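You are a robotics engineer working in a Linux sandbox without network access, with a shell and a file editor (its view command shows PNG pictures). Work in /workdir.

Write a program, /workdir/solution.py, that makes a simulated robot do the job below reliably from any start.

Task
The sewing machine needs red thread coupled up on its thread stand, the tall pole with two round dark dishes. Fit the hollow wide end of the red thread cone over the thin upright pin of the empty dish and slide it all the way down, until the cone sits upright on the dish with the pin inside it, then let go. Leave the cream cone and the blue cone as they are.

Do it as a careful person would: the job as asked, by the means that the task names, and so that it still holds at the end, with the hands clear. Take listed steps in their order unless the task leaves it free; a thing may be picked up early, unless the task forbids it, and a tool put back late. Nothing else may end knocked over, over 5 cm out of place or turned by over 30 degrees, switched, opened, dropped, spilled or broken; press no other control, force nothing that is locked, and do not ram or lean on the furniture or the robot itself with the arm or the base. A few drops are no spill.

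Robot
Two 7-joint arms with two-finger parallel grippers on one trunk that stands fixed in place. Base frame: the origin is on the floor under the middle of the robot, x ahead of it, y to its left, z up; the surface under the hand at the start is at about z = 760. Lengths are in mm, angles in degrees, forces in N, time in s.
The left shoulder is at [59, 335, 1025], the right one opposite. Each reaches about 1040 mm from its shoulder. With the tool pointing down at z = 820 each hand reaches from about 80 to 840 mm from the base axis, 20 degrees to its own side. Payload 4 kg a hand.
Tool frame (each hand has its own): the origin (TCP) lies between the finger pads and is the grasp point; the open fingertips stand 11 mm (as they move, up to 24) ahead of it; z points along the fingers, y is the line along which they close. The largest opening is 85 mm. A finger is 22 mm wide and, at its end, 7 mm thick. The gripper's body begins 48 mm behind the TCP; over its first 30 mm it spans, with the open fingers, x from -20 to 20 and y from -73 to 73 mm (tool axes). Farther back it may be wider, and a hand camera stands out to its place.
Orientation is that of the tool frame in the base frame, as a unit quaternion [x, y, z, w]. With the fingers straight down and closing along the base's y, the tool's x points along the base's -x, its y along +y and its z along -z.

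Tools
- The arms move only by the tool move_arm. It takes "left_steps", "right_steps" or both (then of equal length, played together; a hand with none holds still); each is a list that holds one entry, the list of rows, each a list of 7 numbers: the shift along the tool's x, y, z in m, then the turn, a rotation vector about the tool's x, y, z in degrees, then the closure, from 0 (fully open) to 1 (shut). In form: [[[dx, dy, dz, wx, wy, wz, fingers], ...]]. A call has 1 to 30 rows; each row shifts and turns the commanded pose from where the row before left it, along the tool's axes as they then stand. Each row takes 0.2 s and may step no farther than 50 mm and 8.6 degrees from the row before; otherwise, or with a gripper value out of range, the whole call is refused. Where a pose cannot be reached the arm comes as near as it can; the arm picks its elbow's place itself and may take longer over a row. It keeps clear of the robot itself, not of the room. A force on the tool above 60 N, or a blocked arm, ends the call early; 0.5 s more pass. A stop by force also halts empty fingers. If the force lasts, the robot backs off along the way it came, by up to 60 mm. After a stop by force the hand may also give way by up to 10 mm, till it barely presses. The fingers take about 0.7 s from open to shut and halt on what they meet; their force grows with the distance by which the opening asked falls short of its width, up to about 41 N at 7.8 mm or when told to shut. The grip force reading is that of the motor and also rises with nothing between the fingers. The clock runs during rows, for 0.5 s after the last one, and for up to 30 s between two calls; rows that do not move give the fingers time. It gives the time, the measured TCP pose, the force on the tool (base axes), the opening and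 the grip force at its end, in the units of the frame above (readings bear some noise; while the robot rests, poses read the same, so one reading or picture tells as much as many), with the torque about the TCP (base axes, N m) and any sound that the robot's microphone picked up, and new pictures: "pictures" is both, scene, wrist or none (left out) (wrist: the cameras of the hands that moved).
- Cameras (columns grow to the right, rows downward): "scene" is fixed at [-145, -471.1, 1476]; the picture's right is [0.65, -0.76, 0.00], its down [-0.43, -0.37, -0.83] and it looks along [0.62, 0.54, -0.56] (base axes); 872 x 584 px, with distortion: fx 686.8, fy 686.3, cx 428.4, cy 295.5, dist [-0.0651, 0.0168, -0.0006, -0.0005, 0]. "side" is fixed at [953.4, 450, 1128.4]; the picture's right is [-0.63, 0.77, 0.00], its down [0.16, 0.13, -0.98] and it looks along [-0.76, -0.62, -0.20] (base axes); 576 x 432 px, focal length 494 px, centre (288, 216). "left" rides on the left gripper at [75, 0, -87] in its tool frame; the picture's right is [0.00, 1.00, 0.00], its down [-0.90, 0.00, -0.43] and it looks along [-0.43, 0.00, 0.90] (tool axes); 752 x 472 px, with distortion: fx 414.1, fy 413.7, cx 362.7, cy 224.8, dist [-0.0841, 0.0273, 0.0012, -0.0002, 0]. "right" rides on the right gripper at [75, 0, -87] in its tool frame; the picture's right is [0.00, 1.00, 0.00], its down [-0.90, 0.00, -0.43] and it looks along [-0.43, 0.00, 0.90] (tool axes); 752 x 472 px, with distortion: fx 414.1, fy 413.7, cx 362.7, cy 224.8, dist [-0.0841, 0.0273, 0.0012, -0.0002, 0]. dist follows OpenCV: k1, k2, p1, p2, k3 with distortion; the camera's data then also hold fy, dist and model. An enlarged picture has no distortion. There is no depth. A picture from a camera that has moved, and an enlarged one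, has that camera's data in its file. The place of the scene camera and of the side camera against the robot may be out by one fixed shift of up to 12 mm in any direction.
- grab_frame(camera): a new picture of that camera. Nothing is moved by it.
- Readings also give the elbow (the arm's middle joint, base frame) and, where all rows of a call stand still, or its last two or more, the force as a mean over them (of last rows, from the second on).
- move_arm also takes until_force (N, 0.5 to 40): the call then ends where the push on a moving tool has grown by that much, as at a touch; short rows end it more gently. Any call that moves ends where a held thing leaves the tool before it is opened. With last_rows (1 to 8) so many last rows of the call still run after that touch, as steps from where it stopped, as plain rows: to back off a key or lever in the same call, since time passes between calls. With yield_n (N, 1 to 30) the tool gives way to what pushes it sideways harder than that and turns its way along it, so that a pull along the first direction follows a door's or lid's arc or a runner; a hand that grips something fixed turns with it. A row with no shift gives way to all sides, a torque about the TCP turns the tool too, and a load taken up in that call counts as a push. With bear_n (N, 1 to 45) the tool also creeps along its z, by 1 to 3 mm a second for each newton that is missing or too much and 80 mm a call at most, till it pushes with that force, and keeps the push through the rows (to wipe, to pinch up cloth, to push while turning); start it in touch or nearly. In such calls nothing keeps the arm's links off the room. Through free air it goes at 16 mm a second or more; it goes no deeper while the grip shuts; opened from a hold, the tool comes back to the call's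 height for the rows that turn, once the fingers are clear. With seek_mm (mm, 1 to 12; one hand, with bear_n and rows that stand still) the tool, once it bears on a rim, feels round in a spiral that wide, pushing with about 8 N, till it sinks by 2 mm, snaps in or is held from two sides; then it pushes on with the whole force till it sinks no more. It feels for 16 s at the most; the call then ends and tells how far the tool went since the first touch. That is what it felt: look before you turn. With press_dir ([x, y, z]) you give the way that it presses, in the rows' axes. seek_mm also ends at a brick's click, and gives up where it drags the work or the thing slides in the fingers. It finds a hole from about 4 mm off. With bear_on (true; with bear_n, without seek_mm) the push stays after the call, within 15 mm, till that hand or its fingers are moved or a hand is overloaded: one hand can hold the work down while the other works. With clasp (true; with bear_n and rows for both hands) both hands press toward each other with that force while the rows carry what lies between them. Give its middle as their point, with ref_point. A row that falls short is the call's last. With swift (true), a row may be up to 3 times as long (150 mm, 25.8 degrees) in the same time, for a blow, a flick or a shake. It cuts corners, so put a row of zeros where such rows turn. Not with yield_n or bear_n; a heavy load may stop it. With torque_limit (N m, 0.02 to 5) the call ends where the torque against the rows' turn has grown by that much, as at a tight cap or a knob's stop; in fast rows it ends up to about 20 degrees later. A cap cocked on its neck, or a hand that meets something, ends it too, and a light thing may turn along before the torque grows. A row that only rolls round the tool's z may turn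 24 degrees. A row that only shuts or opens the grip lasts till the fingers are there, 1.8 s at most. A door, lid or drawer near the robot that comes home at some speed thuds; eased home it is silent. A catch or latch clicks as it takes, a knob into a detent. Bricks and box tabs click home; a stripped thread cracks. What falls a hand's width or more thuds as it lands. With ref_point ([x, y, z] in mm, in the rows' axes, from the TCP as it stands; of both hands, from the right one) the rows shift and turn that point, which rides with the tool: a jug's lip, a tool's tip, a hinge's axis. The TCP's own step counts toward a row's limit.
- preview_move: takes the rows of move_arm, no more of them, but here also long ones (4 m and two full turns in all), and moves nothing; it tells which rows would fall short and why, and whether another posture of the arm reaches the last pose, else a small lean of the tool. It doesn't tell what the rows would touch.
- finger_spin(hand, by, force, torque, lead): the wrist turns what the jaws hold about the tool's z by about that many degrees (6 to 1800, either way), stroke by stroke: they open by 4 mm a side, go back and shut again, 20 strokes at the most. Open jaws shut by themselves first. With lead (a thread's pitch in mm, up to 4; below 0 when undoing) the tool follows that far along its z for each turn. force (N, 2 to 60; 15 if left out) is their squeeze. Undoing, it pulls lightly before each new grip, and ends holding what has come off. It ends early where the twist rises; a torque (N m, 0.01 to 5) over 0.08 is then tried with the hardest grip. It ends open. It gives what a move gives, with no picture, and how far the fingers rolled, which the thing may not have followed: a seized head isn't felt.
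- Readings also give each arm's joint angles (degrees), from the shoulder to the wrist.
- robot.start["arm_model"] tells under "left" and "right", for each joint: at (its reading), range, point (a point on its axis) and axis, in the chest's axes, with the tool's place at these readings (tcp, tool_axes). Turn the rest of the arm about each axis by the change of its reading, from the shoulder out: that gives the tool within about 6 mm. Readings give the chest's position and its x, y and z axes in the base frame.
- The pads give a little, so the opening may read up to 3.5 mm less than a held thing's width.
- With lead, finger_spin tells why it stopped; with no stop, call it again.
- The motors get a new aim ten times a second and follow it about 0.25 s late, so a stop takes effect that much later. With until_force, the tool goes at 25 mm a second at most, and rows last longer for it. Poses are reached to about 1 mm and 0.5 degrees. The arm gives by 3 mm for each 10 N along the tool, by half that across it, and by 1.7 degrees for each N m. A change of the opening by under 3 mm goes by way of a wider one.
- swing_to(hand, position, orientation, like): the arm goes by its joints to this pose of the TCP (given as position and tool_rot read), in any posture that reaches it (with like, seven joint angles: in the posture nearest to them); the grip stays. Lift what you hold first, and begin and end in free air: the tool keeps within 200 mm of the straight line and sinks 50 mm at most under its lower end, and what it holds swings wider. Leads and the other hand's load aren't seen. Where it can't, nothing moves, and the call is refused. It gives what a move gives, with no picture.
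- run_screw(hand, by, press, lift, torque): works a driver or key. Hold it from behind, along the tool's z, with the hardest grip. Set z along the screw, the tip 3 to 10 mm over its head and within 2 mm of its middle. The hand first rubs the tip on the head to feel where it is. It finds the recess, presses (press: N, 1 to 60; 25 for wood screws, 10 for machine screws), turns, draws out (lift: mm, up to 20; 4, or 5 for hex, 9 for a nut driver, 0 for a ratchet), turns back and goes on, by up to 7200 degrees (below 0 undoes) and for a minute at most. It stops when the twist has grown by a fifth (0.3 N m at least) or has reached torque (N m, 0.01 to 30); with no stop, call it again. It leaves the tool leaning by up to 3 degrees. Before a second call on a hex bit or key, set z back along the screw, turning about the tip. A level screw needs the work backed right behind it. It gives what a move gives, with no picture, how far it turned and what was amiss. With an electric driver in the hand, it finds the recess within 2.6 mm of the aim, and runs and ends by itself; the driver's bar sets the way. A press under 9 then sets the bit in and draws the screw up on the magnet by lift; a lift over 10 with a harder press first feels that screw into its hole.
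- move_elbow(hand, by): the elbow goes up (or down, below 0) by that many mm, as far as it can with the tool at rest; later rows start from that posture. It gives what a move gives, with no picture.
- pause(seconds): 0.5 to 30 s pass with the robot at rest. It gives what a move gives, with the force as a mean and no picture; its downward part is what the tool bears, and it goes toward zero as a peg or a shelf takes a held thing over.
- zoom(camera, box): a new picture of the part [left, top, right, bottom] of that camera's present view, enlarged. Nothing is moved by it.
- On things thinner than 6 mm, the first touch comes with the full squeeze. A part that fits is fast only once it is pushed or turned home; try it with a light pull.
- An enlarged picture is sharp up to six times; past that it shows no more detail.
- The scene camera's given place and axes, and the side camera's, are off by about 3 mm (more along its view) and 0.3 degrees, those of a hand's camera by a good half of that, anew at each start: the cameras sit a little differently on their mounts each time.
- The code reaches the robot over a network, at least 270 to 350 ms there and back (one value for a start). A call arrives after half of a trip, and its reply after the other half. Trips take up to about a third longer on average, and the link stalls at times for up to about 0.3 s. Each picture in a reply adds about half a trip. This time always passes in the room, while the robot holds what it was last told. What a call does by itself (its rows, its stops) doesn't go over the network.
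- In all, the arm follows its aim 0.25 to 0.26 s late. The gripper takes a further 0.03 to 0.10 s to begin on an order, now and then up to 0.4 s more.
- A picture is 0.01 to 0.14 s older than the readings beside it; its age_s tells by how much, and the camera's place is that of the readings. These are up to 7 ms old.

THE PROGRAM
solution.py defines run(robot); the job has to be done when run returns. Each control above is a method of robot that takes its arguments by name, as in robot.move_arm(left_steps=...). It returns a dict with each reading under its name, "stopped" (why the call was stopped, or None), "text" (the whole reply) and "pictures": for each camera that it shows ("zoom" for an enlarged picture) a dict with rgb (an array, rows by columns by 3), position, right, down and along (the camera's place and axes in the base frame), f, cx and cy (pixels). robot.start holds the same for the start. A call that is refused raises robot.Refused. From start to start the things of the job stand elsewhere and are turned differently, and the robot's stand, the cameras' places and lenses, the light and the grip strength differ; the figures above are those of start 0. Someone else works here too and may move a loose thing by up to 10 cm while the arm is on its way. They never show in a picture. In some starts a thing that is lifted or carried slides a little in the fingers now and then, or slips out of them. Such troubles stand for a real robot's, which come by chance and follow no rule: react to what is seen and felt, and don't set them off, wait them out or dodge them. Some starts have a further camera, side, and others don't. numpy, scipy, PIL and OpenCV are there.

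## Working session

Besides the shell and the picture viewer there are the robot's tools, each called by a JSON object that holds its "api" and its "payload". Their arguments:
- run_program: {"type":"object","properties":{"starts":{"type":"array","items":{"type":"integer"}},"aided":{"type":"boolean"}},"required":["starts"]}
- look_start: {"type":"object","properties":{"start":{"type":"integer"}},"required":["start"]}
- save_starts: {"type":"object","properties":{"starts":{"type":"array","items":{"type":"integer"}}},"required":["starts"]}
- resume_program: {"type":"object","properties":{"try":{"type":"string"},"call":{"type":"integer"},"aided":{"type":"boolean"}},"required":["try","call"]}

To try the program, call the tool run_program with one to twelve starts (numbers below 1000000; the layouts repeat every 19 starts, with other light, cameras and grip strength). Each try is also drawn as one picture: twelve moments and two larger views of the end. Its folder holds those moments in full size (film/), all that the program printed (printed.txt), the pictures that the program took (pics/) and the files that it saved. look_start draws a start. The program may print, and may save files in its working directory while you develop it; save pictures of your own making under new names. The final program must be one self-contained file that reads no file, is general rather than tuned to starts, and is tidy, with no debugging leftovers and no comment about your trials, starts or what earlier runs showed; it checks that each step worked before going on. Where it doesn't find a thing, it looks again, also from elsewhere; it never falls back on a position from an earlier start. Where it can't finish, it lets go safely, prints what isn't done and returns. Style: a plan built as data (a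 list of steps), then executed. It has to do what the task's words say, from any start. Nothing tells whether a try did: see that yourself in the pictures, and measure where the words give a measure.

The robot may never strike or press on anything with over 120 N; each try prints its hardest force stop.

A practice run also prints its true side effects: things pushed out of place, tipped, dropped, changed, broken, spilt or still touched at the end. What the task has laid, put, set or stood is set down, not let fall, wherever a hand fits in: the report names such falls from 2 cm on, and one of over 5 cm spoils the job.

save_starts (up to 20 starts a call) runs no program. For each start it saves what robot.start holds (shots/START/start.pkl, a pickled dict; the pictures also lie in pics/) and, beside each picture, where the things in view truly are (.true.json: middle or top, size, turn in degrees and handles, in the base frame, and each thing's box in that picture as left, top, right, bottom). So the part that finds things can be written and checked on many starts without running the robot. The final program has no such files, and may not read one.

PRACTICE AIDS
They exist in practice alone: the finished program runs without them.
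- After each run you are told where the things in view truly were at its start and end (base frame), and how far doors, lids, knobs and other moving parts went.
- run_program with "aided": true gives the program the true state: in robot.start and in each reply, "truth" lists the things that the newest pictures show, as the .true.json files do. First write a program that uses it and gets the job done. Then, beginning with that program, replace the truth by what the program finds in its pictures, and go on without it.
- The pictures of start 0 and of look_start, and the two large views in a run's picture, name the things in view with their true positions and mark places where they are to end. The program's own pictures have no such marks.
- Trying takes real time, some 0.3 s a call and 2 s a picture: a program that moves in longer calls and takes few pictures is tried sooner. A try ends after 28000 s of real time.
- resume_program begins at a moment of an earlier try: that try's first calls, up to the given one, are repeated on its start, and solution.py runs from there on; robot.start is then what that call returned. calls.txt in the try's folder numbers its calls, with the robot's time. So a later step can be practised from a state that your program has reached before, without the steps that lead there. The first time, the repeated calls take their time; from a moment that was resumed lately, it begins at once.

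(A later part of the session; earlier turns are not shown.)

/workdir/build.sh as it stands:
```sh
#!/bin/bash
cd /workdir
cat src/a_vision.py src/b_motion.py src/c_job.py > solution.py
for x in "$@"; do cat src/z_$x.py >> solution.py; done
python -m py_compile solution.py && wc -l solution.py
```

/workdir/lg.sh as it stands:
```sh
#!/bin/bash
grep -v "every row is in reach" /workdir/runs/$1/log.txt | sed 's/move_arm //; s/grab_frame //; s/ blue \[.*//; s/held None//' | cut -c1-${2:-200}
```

```bash
cd /workdir && ./build.sh && wc -l solution.py && sed -n 1,420p solution.py
```

```text
977 solution.py
977 solution.py
"""Seat the red thread cone on the pin of the thread stand's empty dish.

The left hand does the work, leaning, with its camera underneath so that it sees
the foot of the held cone and the dish together. The right hand only looks on.
Lengths are in mm and angles in degrees, in the base frame unless said otherwise.
"""
from collections import namedtuple
from functools import cached_property
from itertools import product

import cv2
import numpy as np
from scipy.optimize import least_squares
from scipy.spatial import cKDTree
from scipy.spatial.transform import Rotation

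UP = np.array([0.0, 0.0, 1.0])

# Sizes of the things. A profile lists (height, radius) along a round thing's axis.
TABLE_ABOUT = 760.0
DISH_OVER_TABLE = 64.0
DISH_RADIUS = 39.8
DISH_PROFILE = ((-4.0, DISH_RADIUS), (-2.0, DISH_RADIUS), (0.0, 38.0))
DISH_SPACING = 120.0
PIN_HEIGHT = 75.0
POLE_HEIGHT = 470.0
CONE_HEIGHT = 116.0
THREAD_PROFILE = ((7.2, 28.0), (11.8, 30.6), (100.3, 21.5), (105.1, 12.2))
LYING_SLOPE = 5.9
LYING_FOOT_HEIGHT = 31.5
WORK_RANGE = 750.0      # the red cone is looked for this far round the stand
SURE = 0.78             # an outline that fits this well needs no second reading

# Places of the hands that depend on the robot alone.
LEFT_SHOULDER = np.array([59.0, 335.0, 1025.0])
UPPER_ARM, FOREARM, WRIST = 421.0, 314.0, 310.0
HOME = np.array([320.0, 70.0, 1100.0])
HOME_JOINTS = [45.0, 10.0, 0.0, 90.0, 0.0, 80.0]
MIDDLE_TURN = -45.0     # of the hand at home, with its last joint at zero
WATCH_POSE = np.array([330.0, -350.0, 1200.0, 0.0, 20.0, -200.0])
LOOKOUTS = [np.array([330.0, 150.0, 1150.0, 0.0, -20.0, 110.0]),
            np.array([330.0, 200.0, 1150.0, 0.0, 0.0, 100.0]),
            np.array([300.0, -50.0, 1100.0, 0.0, -10.0, 90.0])]

# How the cone is handled.
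SLANT = 45.0            # of the fingers to the cone's axis
GRIP_HEIGHT = 68.0      # over the cone's foot
STAND_OFFS = (150, 105, 65, 0)
CARRY_HEIGHT = 20.0
LIFT = 12.0             # just off the table
SPOT_DISTANCE = 125.0   # from the dish to the free spot before it
OPEN_DISTANCE = 180.0   # from the dish to where there is room to stand the cone up
RISE_DISTANCE = 85.0    # from the dish to the cone as it is raised
HOVER = PIN_HEIGHT + 16
MARGIN = 12.0           # the gap wanted between the arm's model and other things
LEAST_GAP = -5.0        # the model is about this much stouter than the arm
TOUCH = 4.0             # N
FALLEN = 40.0           # a cone that tilts by this much does not count as standing
LEAST_WIDTH = 15.0
MOST_SLIDE = 13.0
MOST_RETRIES = 30


# ---------------------------------------------------------------- geometry

def unit(vector):
    return vector / np.linalg.norm(vector)


def level(heading):
    """The horizontal unit vector with this heading."""
    return np.array([np.cos(np.radians(heading)), np.sin(np.radians(heading)), 0.0])


def heading_of(vector):
    return np.degrees(np.arctan2(vector[1], vector[0]))


def angle_between(a, b):
    return np.degrees(np.arccos(np.clip(a @ b, -1, 1)))


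def nearest_turn(angle, near):
    """The angle, give or take full turns, that is nearest to another."""
    return near + (angle - near + 180) % 360 - 180


def across(axis):
    """Two unit vectors at right angles to an axis and to each other."""
    first = unit(np.cross(axis, np.eye(3)[np.argmin(np.abs(axis))]))
    return np.array([first, np.cross(axis, first)])


def circle(count):
    angles = np.linspace(0, 2 * np.pi, count, endpoint=False)
    return np.c_[np.cos(angles), np.sin(angles)]


class Cone(namedtuple("Cone", "foot axis")):
    """A cone's place: the middle of its wide end, and the direction to its tip."""

    def point(self, height):
        return self.foot + height * self.axis

    @property
    def tilt(self):
        return angle_between(self.axis, UP)

    def distance(self, other):
        return max(np.linalg.norm(self.point(h) - other.point(h)) for h in (10, 100))

    def moved(self, axes, shift):
        return Cone(axes @ self.foot + shift, axes @ self.axis)

    def seen_from(self, axes, origin):
        return self.moved(axes.T, -axes.T @ origin)


Fit = namedtuple("Fit", "score cone")


# ------------------------------------------------------------------ vision

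class View:
    """A picture together with its camera's model."""

    def __init__(self, picture):
        self.rgb = cv2.GaussianBlur(np.asarray(picture["rgb"], np.float32), (0, 0), 0.8)
        self.size = np.array(self.rgb.shape[1::-1])
        self.position = np.array(picture["position"], float)
        self.axes = np.array([picture[name] for name in ("right", "down", "along")], float)
        self.focal = np.array([picture["f"], picture.get("fy", picture["f"])], float)
        self.centre = np.array([picture["cx"], picture["cy"]], float)
        self.distortion = np.array(picture.get("dist", [0] * 5), float)

    @cached_property
    def brightness(self):
        return np.log(self.rgb.mean(axis=2) + 8)

    def flat(self, points):
        """Points in space as an ideal camera of focal length 1 shows them."""
        local = (points - self.position) @ self.axes.T
        return local[..., :2] / np.maximum(local[..., 2:], 1.0)

    def pixels(self, flat):
        k1, k2, p1, p2, k3 = self.distortion
        x, y = np.moveaxis(np.clip(flat, -1.5, 1.5), -1, 0)
        r2 = x * x + y * y
        gain = 1 + r2 * (k1 + r2 * (k2 + r2 * k3))
        bent = np.stack([x * gain + 2 * p1 * x * y + p2 * (r2 + 2 * x * x),
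                         y * gain + 2 * p2 * x * y + p1 * (r2 + 2 * y * y)], axis=-1)
        return bent * self.focal + self.centre

    def flatten(self, pixels):
        bent = (np.asarray(pixels, float) - self.centre) / self.focal
        return cv2.undistortPoints(bent[:, None], np.eye(3), self.distortion)[:, 0]

    def inside(self, pixels):
        return np.all((pixels > 2) & (pixels < self.size - 3), axis=-1)

    def brightness_at(self, points):
        """The brightness seen at a grid of points; NaN where they are out of view."""
        pixels = self.pixels(self.flat(points))
        values = cv2.remap(self.brightness, pixels.astype(np.float32), None, cv2.INTER_LINEAR)
        return np.where(self.inside(pixels), values, np.nan)

    def at_height(self, flat, height):
        """Where the line of sight through a picture point comes down to a height."""
        ray = np.r_[flat, 1.0] @ self.axes
        return self.position + ray * (height - self.position[2]) / min(ray[2], -1e-3)

    def silhouette(self, profile, origin, axis):
        """The corners of a round thing's outline."""
        ring = circle(48) @ across(axis)
        flat = self.flat(np.vstack([origin + h * axis + r * ring for h, r in profile]))
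        return flat[cv2.convexHull(flat.astype(np.float32), returnPoints=False)[:, 0]]

    def misfit(self, edge, corners):
        """How many pixels each edge point lies outside an outline."""
        sides = np.roll(corners, -1, axis=0) - corners
        normals = sides[:, ::-1] * [1, -1] / (np.linalg.norm(sides, axis=1)[:, None] + 1e-12)
        return (edge @ normals.T - np.sum(normals * corners, axis=1)).max(axis=1) * self.focal[0]

    def colour_edges(self, colour):
        """The outlines of the largest patches of red or of blue thread."""
        red, green, blue = np.moveaxis(self.rgb, -1, 0)
        if colour == "red":
            strength = (red - np.maximum(green, blue)) / (red + 8)
            pure = (red - green - np.abs(green - blue)) / (red + 8) > 0.12
            mask, core = pure & (strength > 0.28), strength > 0.42
        else:
            strength = (blue - red) / (blue + 8)
            mask, core = strength > 0.05, strength > 0.2
        mask = cv2.morphologyEx(mask.astype(np.uint8), cv2.MORPH_OPEN, np.ones((3, 3)))
        count, labels = cv2.connectedComponents(mask)
        areas = np.bincount(labels[core & (mask > 0)], minlength=count)
        edges = []
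        for label in np.argsort(-areas)[:4]:
            if areas[label] < 100:
                break
            patch = (labels == label).astype(np.uint8)
            contours = cv2.findContours(patch, cv2.RETR_EXTERNAL, cv2.CHAIN_APPROX_NONE)[0]
            pixels = max(contours, key=len)[:, 0]
            pixels = pixels[self.inside(pixels)]
            if len(pixels) > 40:
                edges.append(self.flatten(pixels))
        return edges


def rim_maps(view, grid, cell):
    """How much each cell of a level grid looks like the middle of a dish, and of an empty one."""
    image = view.brightness_at(grid)

    def ring(radius):
        steps = np.round(circle(24) * radius / cell).astype(int)
        return np.array([np.roll(image, -step, axis=(0, 1)) for step in steps])

    inner, outer = ring(DISH_RADIUS - 5), ring(DISH_RADIUS + 6)
    rim = np.nan_to_num(np.clip((outer - inner) / 0.35, -1, 1)).mean(axis=0)
    brighter = ring(DISH_RADIUS / 2) - np.sort(inner, axis=0)[len(inner) // 2]
    bare = np.mean(np.abs(brighter) < 0.25, axis=0)
    return np.maximum(rim, 0) ** 2, np.maximum(rim * bare, 0) ** 3


def search_stand(views):
    """Roughly where the empty dish is and the heading from it to the other dish, or None."""
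    cell, blur = 2.0, np.ones((11, 11))
    grid = np.stack(np.meshgrid(np.arange(200, 900, cell), np.arange(-500, 500, cell),
                                TABLE_ABOUT + DISH_OVER_TABLE, indexing="ij"), axis=-1)[:, :, 0]
    maps = [rim_maps(view, grid, cell) for view in views]
    empty = np.array([cv2.dilate(bare, blur) + 0.2 * bare for _, bare in maps])
    support = np.sort(empty, axis=0)[:-1].sum(axis=0) + 0.3 * empty.max(axis=0)
    dish = grid[np.unravel_index(np.argmax(support), support.shape)]
    spacing = np.linalg.norm(grid - dish, axis=-1)
    rims = sum(cv2.dilate(rim, blur[:5, :5]) + rim for rim, _ in maps)
    rims = rims * (np.abs(spacing - DISH_SPACING) < 6)
    other = grid[np.unravel_index(np.argmax(rims), rims.shape)]
    return (dish, heading_of(other - dish)) if support.max() > 0.3 else None


def rim_edge(view, dish, reach):
    """The points round a dish at which its dark face gives way to something lighter."""
    radii = DISH_RADIUS + np.arange(-reach, reach + 0.1, 0.25)
    points = dish + (circle(72) @ across(UP))[:, None] * radii[:, None]
    profile = np.exp(view.brightness_at(points))
    rise = np.nan_to_num((profile[:, 6:] - profile[:, :-6]) / profile[:, :-6].min(axis=1)[:, None])
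    clear = rise.max(axis=1) > 0.15
    return view.flat(points[np.arange(len(points)), rise.argmax(axis=1) + 3][clear])


def measure_dish(views, dish):
    """The middle of the dish's face, fitted to its rim in these views; None if they don't show it."""
    for reach in (14, 7, 4):
        edges = [rim_edge(view, dish, reach) for view in views]
        if min(map(len, edges)) < 25:
            return None

        def misfit(middle):
            return np.concatenate([view.misfit(edge, view.silhouette(DISH_PROFILE, middle, UP))
                                   for view, edge in zip(views, edges)])

        fit = least_squares(misfit, dish, loss="cauchy", f_scale=reach / 4)
        dish = fit.x
    return dish if np.sum(np.abs(fit.fun) < 1.5) > 36 * len(views) else None


def fit_cone(view, edge, shape, guess, stiffness=0.0, scales=(8, 2, 1)):
    """Fit the cone shape(values) to an edge. Gives how well the two agree (0 to 1) and the cone."""
    values = guess = np.array(guess, float)
    few = edge[::len(edge) // 150 + 1]
    slack = 1.2 + len(edge) / 1000

    def misfit(values):
        outline = view.silhouette(THREAD_PROFILE, *shape(values))
        return np.r_[view.misfit(few, outline) + 0.8, (values - guess) * stiffness]

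    for scale in scales:
        values = least_squares(misfit, values, loss="cauchy", f_scale=scale * slack,
                               ftol=1e-4, max_nfev=25).x
    corners = view.silhouette(THREAD_PROFILE, *shape(values))
    corners = np.vstack([corners, corners[:1]])
    length = np.r_[0, np.cumsum(np.linalg.norm(np.diff(corners, axis=0), axis=1))]
    outline = np.transpose([np.interp(np.linspace(0, length[-1], 100), length, c) for c in corners.T])
    covered = cKDTree(edge).query(outline)[0] * view.focal[0] < 2 * slack
    fitting = np.abs(misfit(values)[:len(few)]) < 1.5 * slack
    return Fit(covered.mean() * fitting.mean(), shape(values))


def best_of(fits):
    return max(fits, key=lambda fit: fit.score, default=Fit(0.0, None))


def fit_near(view, edge, cone):
    """Fit a cone that is free to shift and to tip, beginning from where it should be."""
    sideways = across(cone.axis)

    def shape(values):
        axis = unit(cone.axis + np.radians(values[3:]) @ sideways)
        return Cone(cone.point(55) + values[:3] - 55 * axis, axis)

    return best_of(fit_cone(view, edge, shape, np.zeros(5), 0.05, scales)
                   for scales in ((8, 2, 1), (2, 1)))


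def resting(values, height):
    """A point near a surface; its height is a little free, for the error of the camera's mount."""
    return np.r_[values[:2], height + 6 * np.tanh(values[2] / 6)]


def fit_standing(view, edge, height):
    start = view.at_height(edge.mean(axis=0), height + 55)
    return fit_cone(view, edge, lambda values: Cone(resting(values, height), UP),
                    np.r_[start[:2], 0], np.array([0, 0, 0.3]))


def lying(middle, heading):
    """A cone on its side, with its middle over a point of the table and its tip to a heading."""
    slope = np.radians(LYING_SLOPE)
    return Cone(middle - 55 * level(heading) + LYING_FOOT_HEIGHT * UP,
                np.cos(slope) * level(heading) - np.sin(slope) * UP)


def fit_lying(view, edge, table):
    start = view.at_height(edge.mean(axis=0), table + 26)
    return best_of(fit_cone(view, edge, lambda values: lying(resting(values, table), values[3]),
                            np.r_[start[:2], 0, heading], np.array([0, 0, 0.3, 0]), (6, 1))
                   for heading in range(0, 360, 90))


def red_cone_fits(view, dish):
    """The ways in which a view's red patches can be read as a cone at rest."""
    table = dish[2] - DISH_OVER_TABLE
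    fits = []
    for edge in view.colour_edges("red"):
        if np.linalg.norm(view.at_height(edge.mean(axis=0), table + 50) - dish) > WORK_RANGE:
            continue
        own = [fit_standing(view, edge, table)]
        if own[0].score < SURE:
            own += [fit_standing(view, edge, dish[2]), fit_lying(view, edge, table)]
        if best_of(own).score < SURE:
            leaning = fit_near(view, edge, best_of(own).cone)
            own.append(leaning._replace(score=0.7 * leaning.score))
        fits += own
    return fits


def blue_cone_fits(view, dish):
    return [fit_standing(view, edge, dish[2] - DISH_OVER_TABLE) for edge in view.colour_edges("blue")]


def agreed(fits_by_view, least):
    """The cone that the views support best, or None. Views that come first are trusted more."""
    ballot = []
    for rank, fits in enumerate(fits_by_view):
        for fit in fits:
            support = sum(best_of(other for other in others if other.cone.distance(fit.cone) < 30).score
                          for others in fits_by_view)
            if support >= least:
                ballot.append(Fit(support + fit.score / (1 + rank), fit.cone))
    return best_of(ballot).cone


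# ------------------------------------------------------------------- poses
#
# A hand's pose is [x, y, z, lean_x, lean_y, turn]: the hand hangs straight down with
# its camera to the heading `turn`, and is then tipped to point along the lean, by the
# lean's length. `turn` counts full turns too, as the last joint of the wrist must.

DOWN = np.diag([1.0, -1.0, -1.0])


def rotation(pose):
    lean = Rotation.from_rotvec([pose[4], -pose[3], 0], degrees=True)
    return (lean * Rotation.from_euler("z", pose[5], degrees=True)).as_matrix() @ DOWN


def pose_of(position, axes, near_turn):
    lean = angle_between(axes[:, 2], -UP) * level(heading_of(axes[:, 2]))[:2]
    untipped = DOWN @ rotation(np.r_[0, 0, 0, lean, 0]).T @ axes
    return np.r_[position, lean, nearest_turn(heading_of(untipped[:, 0]), near_turn)]


def shifted(pose, shift):
    return pose + np.r_[shift, 0, 0, 0]


def backed(pose, distance):
    return shifted(pose, -distance * rotation(pose)[:, 2])


def path(start, goals, step, turn):
    """The poses from a start through some goals, at most so many mm and degrees apart."""
    poses = []
    for goal in goals:
        change = goal - start
        count = max(np.linalg.norm(change[:3]) / step,
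                    (np.linalg.norm(change[3:5]) + abs(change[5])) / turn)
        poses += list(np.linspace(start, goal, int(count) + 2)[1:])
        start = goal
    return poses


def bearing(point):
    """The heading from the left shoulder to a point."""
    return heading_of(point - LEFT_SHOULDER)


def grasp_pose(cone, toward, slant, height):
    """The hand on a cone from one side, pointing `slant` degrees to its foot, camera on that side."""
    inward = unit(toward - (toward @ cone.axis) * cone.axis)
    sin, cos = np.sin(np.radians(slant)), np.cos(np.radians(slant))
    x, z = -sin * inward - cos * cone.axis, cos * inward - sin * cone.axis
    return pose_of(cone.point(height), np.c_[x, np.cross(z, x), z], bearing(cone.foot) + 35)


def hand_for(held, cone, like):
    """The pose, turned as little as may be from `like`, that brings a held cone to a place."""
    axes = rotation(like)
    axis = axes @ held.axis
    about = np.cross(axis, cone.axis)
```

```bash
cd /workdir && sed -n 420,1000p solution.py
```

```text
    about = np.cross(axis, cone.axis)
    about *= np.radians(angle_between(axis, cone.axis)) / (np.linalg.norm(about) + 1e-9)
    axes = Rotation.from_rotvec(about).as_matrix() @ axes
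    return pose_of(cone.foot - axes @ held.foot, axes, like[5])


def raising(cone):
    """The places through which a fallen cone is tipped up onto its foot, just over the table."""
    along = level(heading_of(cone.axis))
    for share in np.linspace(0, 1, 4):
        tilt = np.radians((1 - share) * cone.tilt)
        rise = LIFT + LYING_FOOT_HEIGHT * (np.sin(tilt) - np.sin(np.radians(cone.tilt)))
        yield Cone(cone.foot + 40 * share * along + rise * UP, np.sin(tilt) * along + np.cos(tilt) * UP)


# A way to take the cone, and what it is good for: to "seat" the cone, to "raise" it
# onto its foot, or only to "shift" it to where one of the others can be used.
Grasp = namedtuple("Grasp", "pose use")


def standing_grasps(cone):
    """Ways to take an upright cone, best first."""
    for slant, height, use in ((SLANT, GRIP_HEIGHT, "seat"), (60, 78, "shift"), (80, 80, "shift")):
        for offset in (-45, -58, -32, -72, -20, -90, 0, 20, 40):
            pose = grasp_pose(cone, level(bearing(cone.foot) + offset), slant, height)
            pose[5] = nearest_turn(pose[5], bearing(cone.foot) + 135)
            yield Grasp(pose, use)


def raising_heading(point):
    """Where a lying cone's tip should point for the wrist to have the most room to raise it."""
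    return bearing(point) - 90


def fallen_grasps(cone):
    """Ways to take a cone that lies or leans, best first. End 1 has the camera to its foot."""
    askew = nearest_turn(heading_of(cone.axis) - raising_heading(cone.foot), 0)
    ways = [(0, 0, GRIP_HEIGHT, SLANT, 1)] if abs(askew) < 20 else []
    ways += product((0, 25, -25), (0, 11, -11), (55, 35, 80), (0, 30, -30), (1, -1) if askew < 60 else (-1, 1))
    for roll, aside, height, slant, end in ways:
        turned = Cone(cone.point(height) - end * height * cone.axis, end * cone.axis)
        toward = Rotation.from_rotvec(roll * cone.axis, degrees=True).apply(-UP)
        pose = grasp_pose(turned, toward, slant, height)
        pose[5] = nearest_turn(pose[5], MIDDLE_TURN)
        yield Grasp(shifted(pose, 6 * UP + aside * rotation(pose)[:, 1]), "raise" if slant == SLANT else "shift")


# --------------------------------------------------------------- clearance

# The open hand as balls [x, y, z, radius] in the tool frame; the wrist comes last.
HAND = np.array(
    [[0, side * y, z, r] for y, z, r in ((46, 4, 10), (50, -18, 13), (53, -45, 20), (45, -75, 25))
     for side in (-1, 1)]
    + [[0, 0, -75, 27], [85, 0, -105, 26], [-42, 0, -105, 22], [68, 22, -155, 28], [68, -22, -155, 28]]
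    + [[0, 0, -z, 44] for z in range(125, 280, 30)] + [[0, 0, -WRIST, 58]], float)


def arm_balls(pose, held):
    """The hand, the forearm (with the elbow up) and any held cone as balls in the room."""
    balls = HAND
    if held is not None:
        balls = np.vstack([HAND, [[*held.point(h), r] for h, r in ((25, 31), (55, 27), (90, 24))]])
    centres = pose[:3] + balls[:, :3] @ rotation(pose).T
    wrist = centres[len(HAND) - 1]
    span, out = np.linalg.norm(wrist - LEFT_SHOULDER), unit(wrist - LEFT_SHOULDER)
    along = min((span ** 2 + UPPER_ARM ** 2 - FOREARM ** 2) / (2 * span), UPPER_ARM)
    elbow = LEFT_SHOULDER + along * out + np.sqrt(UPPER_ARM ** 2 - along ** 2) * unit(UP - out[2] * out)
    forearm = np.c_[np.linspace(wrist, elbow, 6)[1:], np.full(5, 55)]
    return np.vstack([np.c_[centres, balls[:, 3]], forearm])


class Room:
    """What the hand and its load must keep clear of, as upright cylinders on the table."""

    def __init__(self, dish, pole_heading):
        self.dish = dish
        self.table = dish[2] - DISH_OVER_TABLE
        self.along = level(pole_heading)
        front = np.cross(self.along, UP)
        self.front = -np.sign(front @ dish) * front
        self.blue = None

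    def before_dish(self, distance, height):
        """A point before the empty dish, at a height over the table."""
        return self.dish + distance * self.front + (height - DISH_OVER_TABLE) * UP

    def cylinders(self):
        """Rows of x, y, radius, lowest and highest z."""
        pole = self.dish + DISH_SPACING / 2 * self.along
        face, top = self.dish[2], self.table + POLE_HEIGHT
        things = [(self.dish, DISH_RADIUS, face - 12, face),
                  (self.dish, 4, face, face + PIN_HEIGHT),
                  (pole, 9, self.table, top),
                  (pole + DISH_SPACING / 2 * self.along, DISH_RADIUS, face - 12, face),
                  (pole + DISH_SPACING / 2 * self.along, 31, face, face + CONE_HEIGHT)]
        things += [(pole + out * self.along, 12, top - 16, top) for out in range(-80, 81, 20)]
        if self.blue is not None:
            things.append((self.blue.foot, 31, self.table, self.table + CONE_HEIGHT))
        return np.array([[*middle[:2], *rest] for middle, *rest in things])

    def clearance(self, poses, held=None, loose=None):
        """The least gap between the arm at these poses, with any held cone, and the rest."""
        balls = np.array([arm_balls(pose, held) for pose in poses])
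        centres = balls[..., :3]
        x, y, radius, low, high = self.cylinders().T
        aside = np.hypot(centres[..., :1] - x, centres[..., 1:2] - y) - radius
        beyond = np.maximum(low - centres[..., 2:], centres[..., 2:] - high)
        gaps = np.hypot(np.maximum(aside, 0), np.maximum(beyond, 0)).min(axis=2)
        hand = slice(len(HAND))
        gaps[:, hand] = np.minimum(gaps[:, hand], centres[:, hand, 2] - self.table)
        if loose is not None:
            for height in (25, 55, 90):
                gaps = np.minimum(gaps, np.linalg.norm(centres - loose.point(height), axis=2) - 28)
        return np.min(gaps - balls[..., 3])


# -------------------------------------------------------------------- arms

class Setback(Exception):
    """A step did not work out; the plan says where to take it up again."""


class Arm:
    """One hand of the robot, moved through poses."""

    def __init__(self, robot, side):
        self.robot, self.side = robot, side
        self.closure = 0.0
        self.reply = robot.start
        self.turn = -180.0

    @property
    def position(self):
        return np.array(self.reply[self.side + "_position"], float)

    @property
    def axes(self):
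        return Rotation.from_quat(self.reply[self.side + "_tool_rot"]).as_matrix()

    @property
    def pose(self):
        return pose_of(self.position, self.axes, self.turn)

    @property
    def width(self):
        return self.reply[self.side + "_gripper_width"]

    def steps(self, poses):
        """The argument that takes the hand through these poses from where it is."""
        position, axes, rows = self.position, self.axes, []
        for pose in poses:
            turn = Rotation.from_matrix(axes.T @ rotation(pose)).as_rotvec(degrees=True)
            rows.append(np.r_[axes.T @ (pose[:3] - position) / 1000, turn, self.closure].tolist())
            position, axes = pose[:3], rotation(pose)
        return {self.side + "_steps": [rows]}

    def can_reach(self, goals):
        try:
            reply = self.robot.preview_move(**self.steps(path(self.pose, goals, 150, 45)))
        except self.robot.Refused:
            return False
        return "fall short" not in reply["text"]

    def move(self, goals, step=25, until_force=None):
        """Go through the goals. Tells whether the touch asked for with until_force ended the move."""
        poses = path(self.pose, goals, step, 7)
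        options = {"until_force": until_force} if until_force else {}
        for first in range(0, len(poses), 30):
            part = poses[first:first + 30]
            self.reply = self.robot.move_arm(**self.steps(part), **options)
            self.turn = part[len(part) // 2][5]
            stopped = self.reply["stopped"]
            if stopped and until_force and "as much as was asked" in stopped:
                return True
            if stopped:
                raise Setback(f"the {self.side} arm {stopped.split(';')[0]}")
        if np.linalg.norm(self.position - goals[-1][:3]) > 15:
            raise Setback(f"the {self.side} arm fell short of its goal")
        return False

    def swing_home(self, turn):
        """Take up the home posture, with the hand turned by its last joint alone."""
        pose = np.r_[HOME, 0, 0, np.clip(turn, MIDDLE_TURN - 160, MIDDLE_TURN + 160)]
        self.reply = self.robot.swing_to(
            hand=self.side, position=HOME.tolist(), like=HOME_JOINTS + [float(MIDDLE_TURN - pose[5])],
            orientation=Rotation.from_matrix(rotation(pose)).as_quat().tolist())
        self.turn = pose[5]
        if self.reply["stopped"]:
            raise Setback(f"the {self.side} arm {self.reply['stopped']}")

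    def raise_elbow(self):
        """Keep the elbow over the arm, where it does not stand out to the side."""
        self.reply = self.robot.move_elbow(hand=self.side, by=100)

    def set_fingers(self, closure):
        self.closure = closure
        self.reply = self.robot.move_arm(**{self.side + "_steps": [[[0] * 6 + [closure]] * 2]})


# --------------------------------------------------------------------- job

class Job:
    """The steps of the job, and what has been seen so far."""

    def __init__(self, robot):
        self.robot = robot
        self.arm = Arm(robot, "left")
        self.watcher = Arm(robot, "right")
        self.stand_views = [View(picture) for picture in robot.start["pictures"].values()]
        self.cameras = ["left", "right", "scene"] + (["side"] if "side" in robot.start["pictures"] else [])
        self.searches = 0
        self.room = None
        self.cone = None        # the red cone where it was last seen at rest
        self.grasp = None       # how the hand takes it
        self.held = None        # the red cone in the tool frame, while it is held
        self.taken = None       # the same, as it was meant to be taken

    # Looking

    def look(self, *cameras):
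        return [View(self.robot.grab_frame(camera=camera)["pictures"][camera]) for camera in cameras]

    def locate_cones(self, views, least):
        """The red cone as these views show it, or None. Notes the blue one's place as well."""
        blue = agreed([blue_cone_fits(view, self.room.dish) for view in views], 0.5)
        self.room.blue = blue or self.room.blue
        return agreed([red_cone_fits(view, self.room.dish) for view in views], least)

    def carried(self):
        """The held cone's place in the room."""
        return self.held.moved(self.arm.axes, self.arm.position)

    def look_in_hand(self):
        """Measure how the cone sits in the fingers; gives its place in the room."""
        if self.arm.width < LEAST_WIDTH:
            raise Setback("the cone is not between the fingers")
        view, = self.look("left")
        position, axes = self.arm.position, self.arm.axes
        fingertips = view.flat(position + axes @ [12, 0, 24])[1]
        edges = [edge[edge[:, 1] < fingertips] for edge in view.colour_edges("red")]
        fit = best_of(fit_near(view, edge, self.carried()) for edge in edges[:1] if len(edge) > 60)
        if fit.score < 0.15:
            raise Setback("the hand camera does not show the cone in the fingers")
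        self.held = fit.cone.seen_from(axes, position)
        return fit.cone

    def check_hold(self):
        self.look_in_hand()
        slid = self.held.distance(self.taken)
        if slid > MOST_SLIDE:
            raise Setback(f"the cone sits {slid:.0f} mm out of place in the fingers")

    def off_centre(self, cone):
        return np.linalg.norm((cone.foot - self.room.dish)[:2])

    def over_pin(self, cone):
        """Whether the pin is in the cone, or points into its opening."""
        to_tip = self.room.dish + PIN_HEIGHT * UP - cone.foot
        return cone.tilt < FALLEN and np.linalg.norm(np.cross(to_tip, cone.axis)) < 22

    def seated(self, cone):
        return cone.tilt < 5 and self.off_centre(cone) < 8 and abs(cone.foot[2] - self.room.dish[2]) < 7

    # Moving

    def route(self, goal, then=()):
        """Waypoints to a goal that keep clear and in reach, also for the poses to follow; or None."""
        room, start = self.room, self.arm.pose
        loose = None if self.held else self.cone
        high = max(start[2], goal[2], room.dish[2] + PIN_HEIGHT + CONE_HEIGHT)
        detours = [[], [shifted(start, 70 * room.front)], [shifted(start, -70 * room.along)],
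                   [shifted(pose, (high - pose[2]) * UP) for pose in (start, goal)]]
        if not self.held:
            detours.append([np.r_[HOME, pose[3:]] for pose in (start, goal)])
        needed = min(MARGIN, room.clearance([start, goal], self.held, loose) - 2)
        for detour in detours:
            goals = detour + [goal]
            if (room.clearance(path(start, goals, 15, 10), self.held, loose) >= needed
                    and self.arm.can_reach(goals + list(then))):
                return goals
        return None

    def clear_route(self, goal):
        goals = self.route(goal)
        if goals is None:
            raise Setback("there is no clear way for the hand")
        return goals

    def go_home(self, turn):
        """Take the empty hand home, where it can turn far while the elbow keeps its place."""
        pose = self.arm.pose
        self.arm.move(self.route(np.r_[HOME, 0, 0, pose[5]]) or [shifted(pose, CONE_HEIGHT * UP)])
        self.arm.swing_home(turn)

    def face(self, turn):
        if abs(turn - self.arm.pose[5]) > 100:
            self.go_home(turn)

    def travel(self, goal):
        self.face(goal[5])
        self.arm.move(self.clear_route(goal))

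    def rate(self, grasp):
        """How much room a grasp leaves, up to the margin wanted, and the poses that it leads to."""
        poses, gap = [grasp.pose], MARGIN
        if grasp.use == "raise":
            held = self.cone.seen_from(rotation(grasp.pose), grasp.pose[:3])
            poses += [hand_for(held, place, grasp.pose) for place in raising(self.cone)]
            gap = min(gap, self.room.clearance(poses[2:], held))
        ways_in = [backed(pose, back) for pose in poses for back in range(0, STAND_OFFS[0] + 1, 15)]
        return min(gap, self.room.clearance(ways_in)), grasp, poses + ways_in[-1:]

    def approach(self):
        """Pick the best grasp on the cone that is clear and in reach, and go to stand off from it."""
        grasps = (standing_grasps if self.cone.tilt < FALLEN else fallen_grasps)(self.cone)
        for gap, grasp, poses in sorted(map(self.rate, grasps), key=lambda option: -option[0])[:12]:
            if gap < LEAST_GAP:
                break
            self.face(grasp.pose[5])
            goals = self.route(backed(grasp.pose, STAND_OFFS[0]), then=poses)
            if goals:
                self.grasp = grasp
                self.arm.move(goals)
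                self.arm.raise_elbow()
                return
        self.go_home(self.arm.pose[5])
        raise Setback("the hand cannot get at the cone where it is")

    def seat_pose(self):
        """The hand as it holds a cone that sits on the dish."""
        for pose, use in standing_grasps(Cone(self.room.dish, UP)):
            if use == "seat" and self.room.clearance([pose, shifted(pose, HOVER * UP)]) > 5:
                return pose
        raise Setback("there is no room for the hand at the dish")

    def set_down(self):
        """Lower the held cone onto the table, or onto the dish if the pin is in it."""
        room, cone = self.room, self.carried()
        pinned = self.over_pin(cone) and cone.foot[2] < room.dish[2] + PIN_HEIGHT - 8
        above_stand = cone.foot[2] > room.dish[2] and self.off_centre(cone) < RISE_DISTANCE - 7
        if not pinned and cone.tilt < FALLEN and (above_stand or cone.tilt > 5):
            feet = [cone.foot + LIFT * UP]
            if above_stand:
                feet.append(room.before_dish(SPOT_DISTANCE, feet[0][2] - room.table))
            self.arm.move([hand_for(self.held, Cone(foot, UP), self.arm.pose) for foot in feet], step=15)
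        drop = max(self.carried().foot[2] - room.table, 0) + LIFT
        self.arm.move([shifted(self.arm.pose, -drop * UP)], step=5, until_force=TOUCH)

    def let_go(self):
        """Open the fingers and draw the hand back, clear of the cone."""
        self.held = None
        if self.arm.width >= LEAST_WIDTH:
            self.arm.set_fingers(0.0)
        self.arm.move([backed(self.arm.pose, STAND_OFFS[0])], step=20)
        if self.arm.closure:
            self.arm.set_fingers(0.0)

    def make_safe(self):
        """After a setback: set down whatever is held and take the hand clear."""
        if self.held and self.arm.width >= LEAST_WIDTH:
            try:
                self.set_down()
            except Setback as setback:
                print(f"while setting the cone down: {setback}")
        if self.arm.closure or self.room and self.arm.position[2] < self.room.table + CONE_HEIGHT:
            self.let_go()

    def stand_cone_up(self):
        for place in raising(self.cone):
            self.arm.move([hand_for(self.held, place, self.arm.pose)], step=10, until_force=2 * TOUCH)
            self.arm.raise_elbow()
            self.look_in_hand()

    def shift_cone(self):
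        """Take the cone to open table; a fallen one is turned so that it can be stood up there."""
        spot = self.room.before_dish(OPEN_DISTANCE, LIFT)
        place, turn = Cone(spot, UP), bearing(spot) + 135
        if self.cone.tilt >= FALLEN:
            place = lying(spot, raising_heading(spot))
            turn = raising_heading(spot) + (180 if self.held.axis[0] < 0 else 0)
        self.arm.move([shifted(self.arm.pose, LIFT * UP)], step=10, until_force=2 * TOUCH)
        goal = hand_for(self.held, place, np.r_[spot, 0, 0, turn])
        self.arm.move(self.clear_route(goal), step=10, until_force=2 * TOUCH)

    # The steps of the plan

    def get_ready(self):
        self.watcher.move([WATCH_POSE], step=30)
        self.arm.move([np.r_[HOME, self.arm.pose[3:]]], step=30)
        self.arm.swing_home(LOOKOUTS[-1][5])

    def find_stand(self):
        if self.searches:
            self.arm.move([np.r_[HOME, self.arm.pose[3:]], LOOKOUTS[self.searches % len(LOOKOUTS)]])
            self.stand_views = self.stand_views[-3:] + self.look(*self.cameras)
        self.searches += 1
        found = search_stand(self.stand_views)
        if found is None:
            raise Setback("no empty dish is in sight")
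        self.room = Room(*found)

    def measure_stand(self):
        seat, views = self.seat_pose(), []
        for back, rise in ((270, 30), (190, 20)):
            self.travel(shifted(backed(seat, back), (rise - GRIP_HEIGHT) * UP))
            views += self.look("left")
        dish = measure_dish(views, self.room.dish)
        if dish is None:
            raise Setback("the hand camera does not show the empty dish")
        self.room = Room(dish, heading_of(self.room.along))

    def find_cone(self):
        self.cone = self.locate_cones(self.look("left", "right", "scene"), 0.6)
        for lookout in LOOKOUTS:
            if self.cone:
                break
            self.travel(lookout)
            self.cone = self.locate_cones(self.look(*self.cameras), 0.4)
        if not self.cone:
            raise Setback("the red cone is not in sight")
        return "check the seat" if self.seated(self.cone) else None

    def reach(self):
        """Close in by stages, going on only while the cone is seen where it was before."""
        self.approach()
        stage = 0
        for _ in range(20):
            seen = self.locate_cones(self.look("left"), 0.3)
            if seen is None:
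                raise Setback("the hand camera does not show the cone where it was")
            moved = seen.distance(self.cone) > (7 if seen.tilt < FALLEN else 13)
            aim = shifted(self.grasp.pose, seen.point(GRIP_HEIGHT) - self.cone.point(GRIP_HEIGHT))
            self.cone, self.grasp = seen, self.grasp._replace(pose=aim)
            if moved:
                if stage:
                    self.arm.move([backed(self.arm.pose, STAND_OFFS[0] - STAND_OFFS[stage])])
                self.approach()
                stage = 0
            elif stage + 1 < len(STAND_OFFS):
                stage += 1
                last = stage + 1 == len(STAND_OFFS)
                if self.arm.move([backed(aim, STAND_OFFS[stage])], step=15,
                                 until_force=2 * TOUCH if last else None):
                    raise Setback("the hand touched something on its way to the cone")
            else:
                return
        raise Setback("the cone does not stay in one place")

    def grip(self):
        pose = self.grasp.pose
        if np.linalg.norm(pose[:3] - self.arm.position) > 3:
            self.arm.move([pose], step=5, until_force=2 * TOUCH)
        self.arm.set_fingers(1.0)
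        self.held = self.taken = self.cone.seen_from(rotation(pose), pose[:3])
        if not 35 < self.arm.width < 62:
            raise Setback(f"the fingers closed to {self.arm.width:.0f} mm, which is not the cone")

    def put_right(self):
        """A cone that has fallen or is hemmed in is first stood up or moved, and then taken anew."""
        if self.grasp.use == "seat":
            return None
        if self.grasp.use == "raise":
            self.stand_cone_up()
        else:
            self.shift_cone()
        self.set_down()
        self.let_go()
        return "find the red cone"

    def carry(self):
        """Take the cone, low over the table, to the free spot before the dish."""
        if self.over_pin(self.cone):
            return
        place = Cone(self.room.before_dish(SPOT_DISTANCE, CARRY_HEIGHT), UP)
        goal = hand_for(self.held, place, next(standing_grasps(place)).pose)
        self.arm.move([shifted(self.arm.pose, CARRY_HEIGHT * UP)], step=10)
        self.check_hold()
        for pose in path(self.arm.pose, self.clear_route(goal), 110, 70):
            width = self.arm.width
            self.arm.move([pose], step=20)
            if width - self.arm.width > 2:
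                self.check_hold()
        self.check_hold()

    def hover(self):
        """Raise the cone beside the dish and bring its opening over the pin, or centre it on the pin."""
        target, cone = Cone(self.room.dish + HOVER * UP, UP), self.carried()
        if self.over_pin(cone):
            target.foot[2] = min(target.foot[2], cone.foot[2] + CARRY_HEIGHT)
        else:
            beside = Cone(target.foot + RISE_DISTANCE * self.room.front, UP)
            self.arm.move([hand_for(self.held, beside, self.seat_pose())], step=20)
            self.check_hold()
        for _ in range(4):
            self.arm.move([hand_for(self.held, target, self.seat_pose())], step=15)
            if np.linalg.norm(self.look_in_hand().foot - target.foot) < 4:
                return
        raise Setback("the cone does not come to rest over the pin")

    def lower(self):
        below = Cone(self.room.dish - 12 * UP, UP)
        touched = self.arm.move([hand_for(self.held, below, self.arm.pose)], step=5, until_force=TOUCH)
        cone = self.look_in_hand()
        if not (touched and self.seated(cone)):
            raise Setback(f"the cone stopped {cone.foot[2] - self.room.dish[2]:.0f} mm over the dish")

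    def check_seat(self):
        self.cone = Cone(self.room.dish, UP)
        self.travel(backed(self.seat_pose(), STAND_OFFS[0]))
        view, = self.look("left")
        fit = best_of(fit_near(view, edge, self.cone) for edge in view.colour_edges("red"))
        if fit.score < 0.35:
            raise Setback("the cone is not seen on the dish")
        self.cone = fit.cone
        return None if self.seated(self.cone) else "reach for the cone"


Step = namedtuple("Step", "name action resume_at")

PLAN = [
    Step("get the hands ready", Job.get_ready, "get the hands ready"),
    Step("find the thread stand", Job.find_stand, "find the thread stand"),
    Step("measure the empty dish", Job.measure_stand, "find the thread stand"),
    Step("find the red cone", Job.find_cone, "find the red cone"),
    Step("reach for the cone", Job.reach, "find the red cone"),
    Step("grip the cone", Job.grip, "find the red cone"),
    Step("put the cone right", Job.put_right, "find the red cone"),
    Step("carry the cone to the stand", Job.carry, "find the red cone"),
    Step("bring the cone over the pin", Job.hover, "find the red cone"),
    Step("slide the cone down the pin", Job.lower, "find the red cone"),
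    Step("let go", Job.let_go, "find the red cone"),
    Step("check the seat", Job.check_seat, "find the red cone"),
]


def run(robot):
    """Work through the plan. A step may name the step to go on with, or raise a Setback."""
    job = Job(robot)
    names = [step.name for step in PLAN]
    index = retries = 0
    while index < len(PLAN):
        step = PLAN[index]
        try:
            jump = step.action(job)
        except (Setback, robot.Refused) as setback:
            print(f"{step.name}: {setback}")
            jump = step.resume_at
            try:
                job.make_safe()
            except (Setback, robot.Refused) as trouble:
                print(f"while taking the hand clear: {trouble}")
        following = names.index(jump) if jump else index + 1
        retries += following <= index
        index = following
        if retries > MOST_RETRIES:
            print("Not done: " + "; ".join(names[index:]))
            return
    print("Done: the red cone sits upright on the dish with the pin inside it.")
```

```bash
cd /workdir && ls && ls runs 2>/dev/null | tail -30; cat ls.sh; cat st.py
```

```text
__pycache__
build.sh
cal.py
cal2.py
ed.py
geo.py
k2.py
k3.py
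k4.py
k5.py
k6.py
k7.py
kin.py
lg.sh
lib0.py
lib1.py
logs.py
ls.sh
m_left_0.png
m_left_1.png
m_right_0.png
m_right_1.png
m_scene_0.png
m_scene_1.png
m_side_0.png
m_side_1.png
mont.py
pics
runs
shots
show.py
solution.py
src
src_v1
st.py
start0
summ.py
t.png
t_1.png
t_4.png
t_5.png
t_9.png
t_all.py
t_blue.py
t_cal.py
t_cone.py
t_dish.py
t_dish2.py
t_hand.py
t_hand2.py
t_side.py
011_start23
011_start24
011_start25
011_start27
012_start0
013_start16
013_start17
013_start24
013_start25
013_start27
013_start28
013_start30
013_start31
014_start16
014_start25
014_start30
014_start31
014_start32
014_start33
014_start34
014_start35
015_start34
016_start1
016_start16
016_start17
016_start24
016_start27
016_start31
016_start32
016_start5
#!/bin/bash
# short log
/workdir/lg.sh $1 ${2:-190} | grep -v "locate_cones\| reach left\|find_cone right\|find_cone scene\|set_fingers<let_go\|move<reach" | sed 's/stopped in row \([0-9]*\) (left hand): the force on.*/TOUCH/; s/clock: [0-9.]* //; s/look_in_hand<//'
import sys,re,glob,numpy as np
for d in sorted(sum((glob.glob(f'runs/{a}_*') for a in sys.argv[1:]),[])):
    t=open(d+'/log.txt').read()
    F=np.array([eval(x) for x in re.findall(r' F=(\[[^]]*\])',t)]); E=np.array([eval(x) for x in re.findall(r' el=(\[[^]]*\])',t)])[2:]
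    J=np.array([eval(x) for x in re.findall(r' J=(\[[^]]*\])',t)])[2:]
    print(d[5:], 'maxF %.1f'%np.linalg.norm(F,axis=1).max(), 'elbow y',E[:,1].min(),E[:,1].max(),'J6',J[:,5].min(),J[:,5].max(),'J7',J[:,6].min(),J[:,6].max(),'short',t.count('fall short'),'home',t.count('go_home')//2,'shift',t.count('shift_cone')//2, 'blocked',t.count('blocked'))
```

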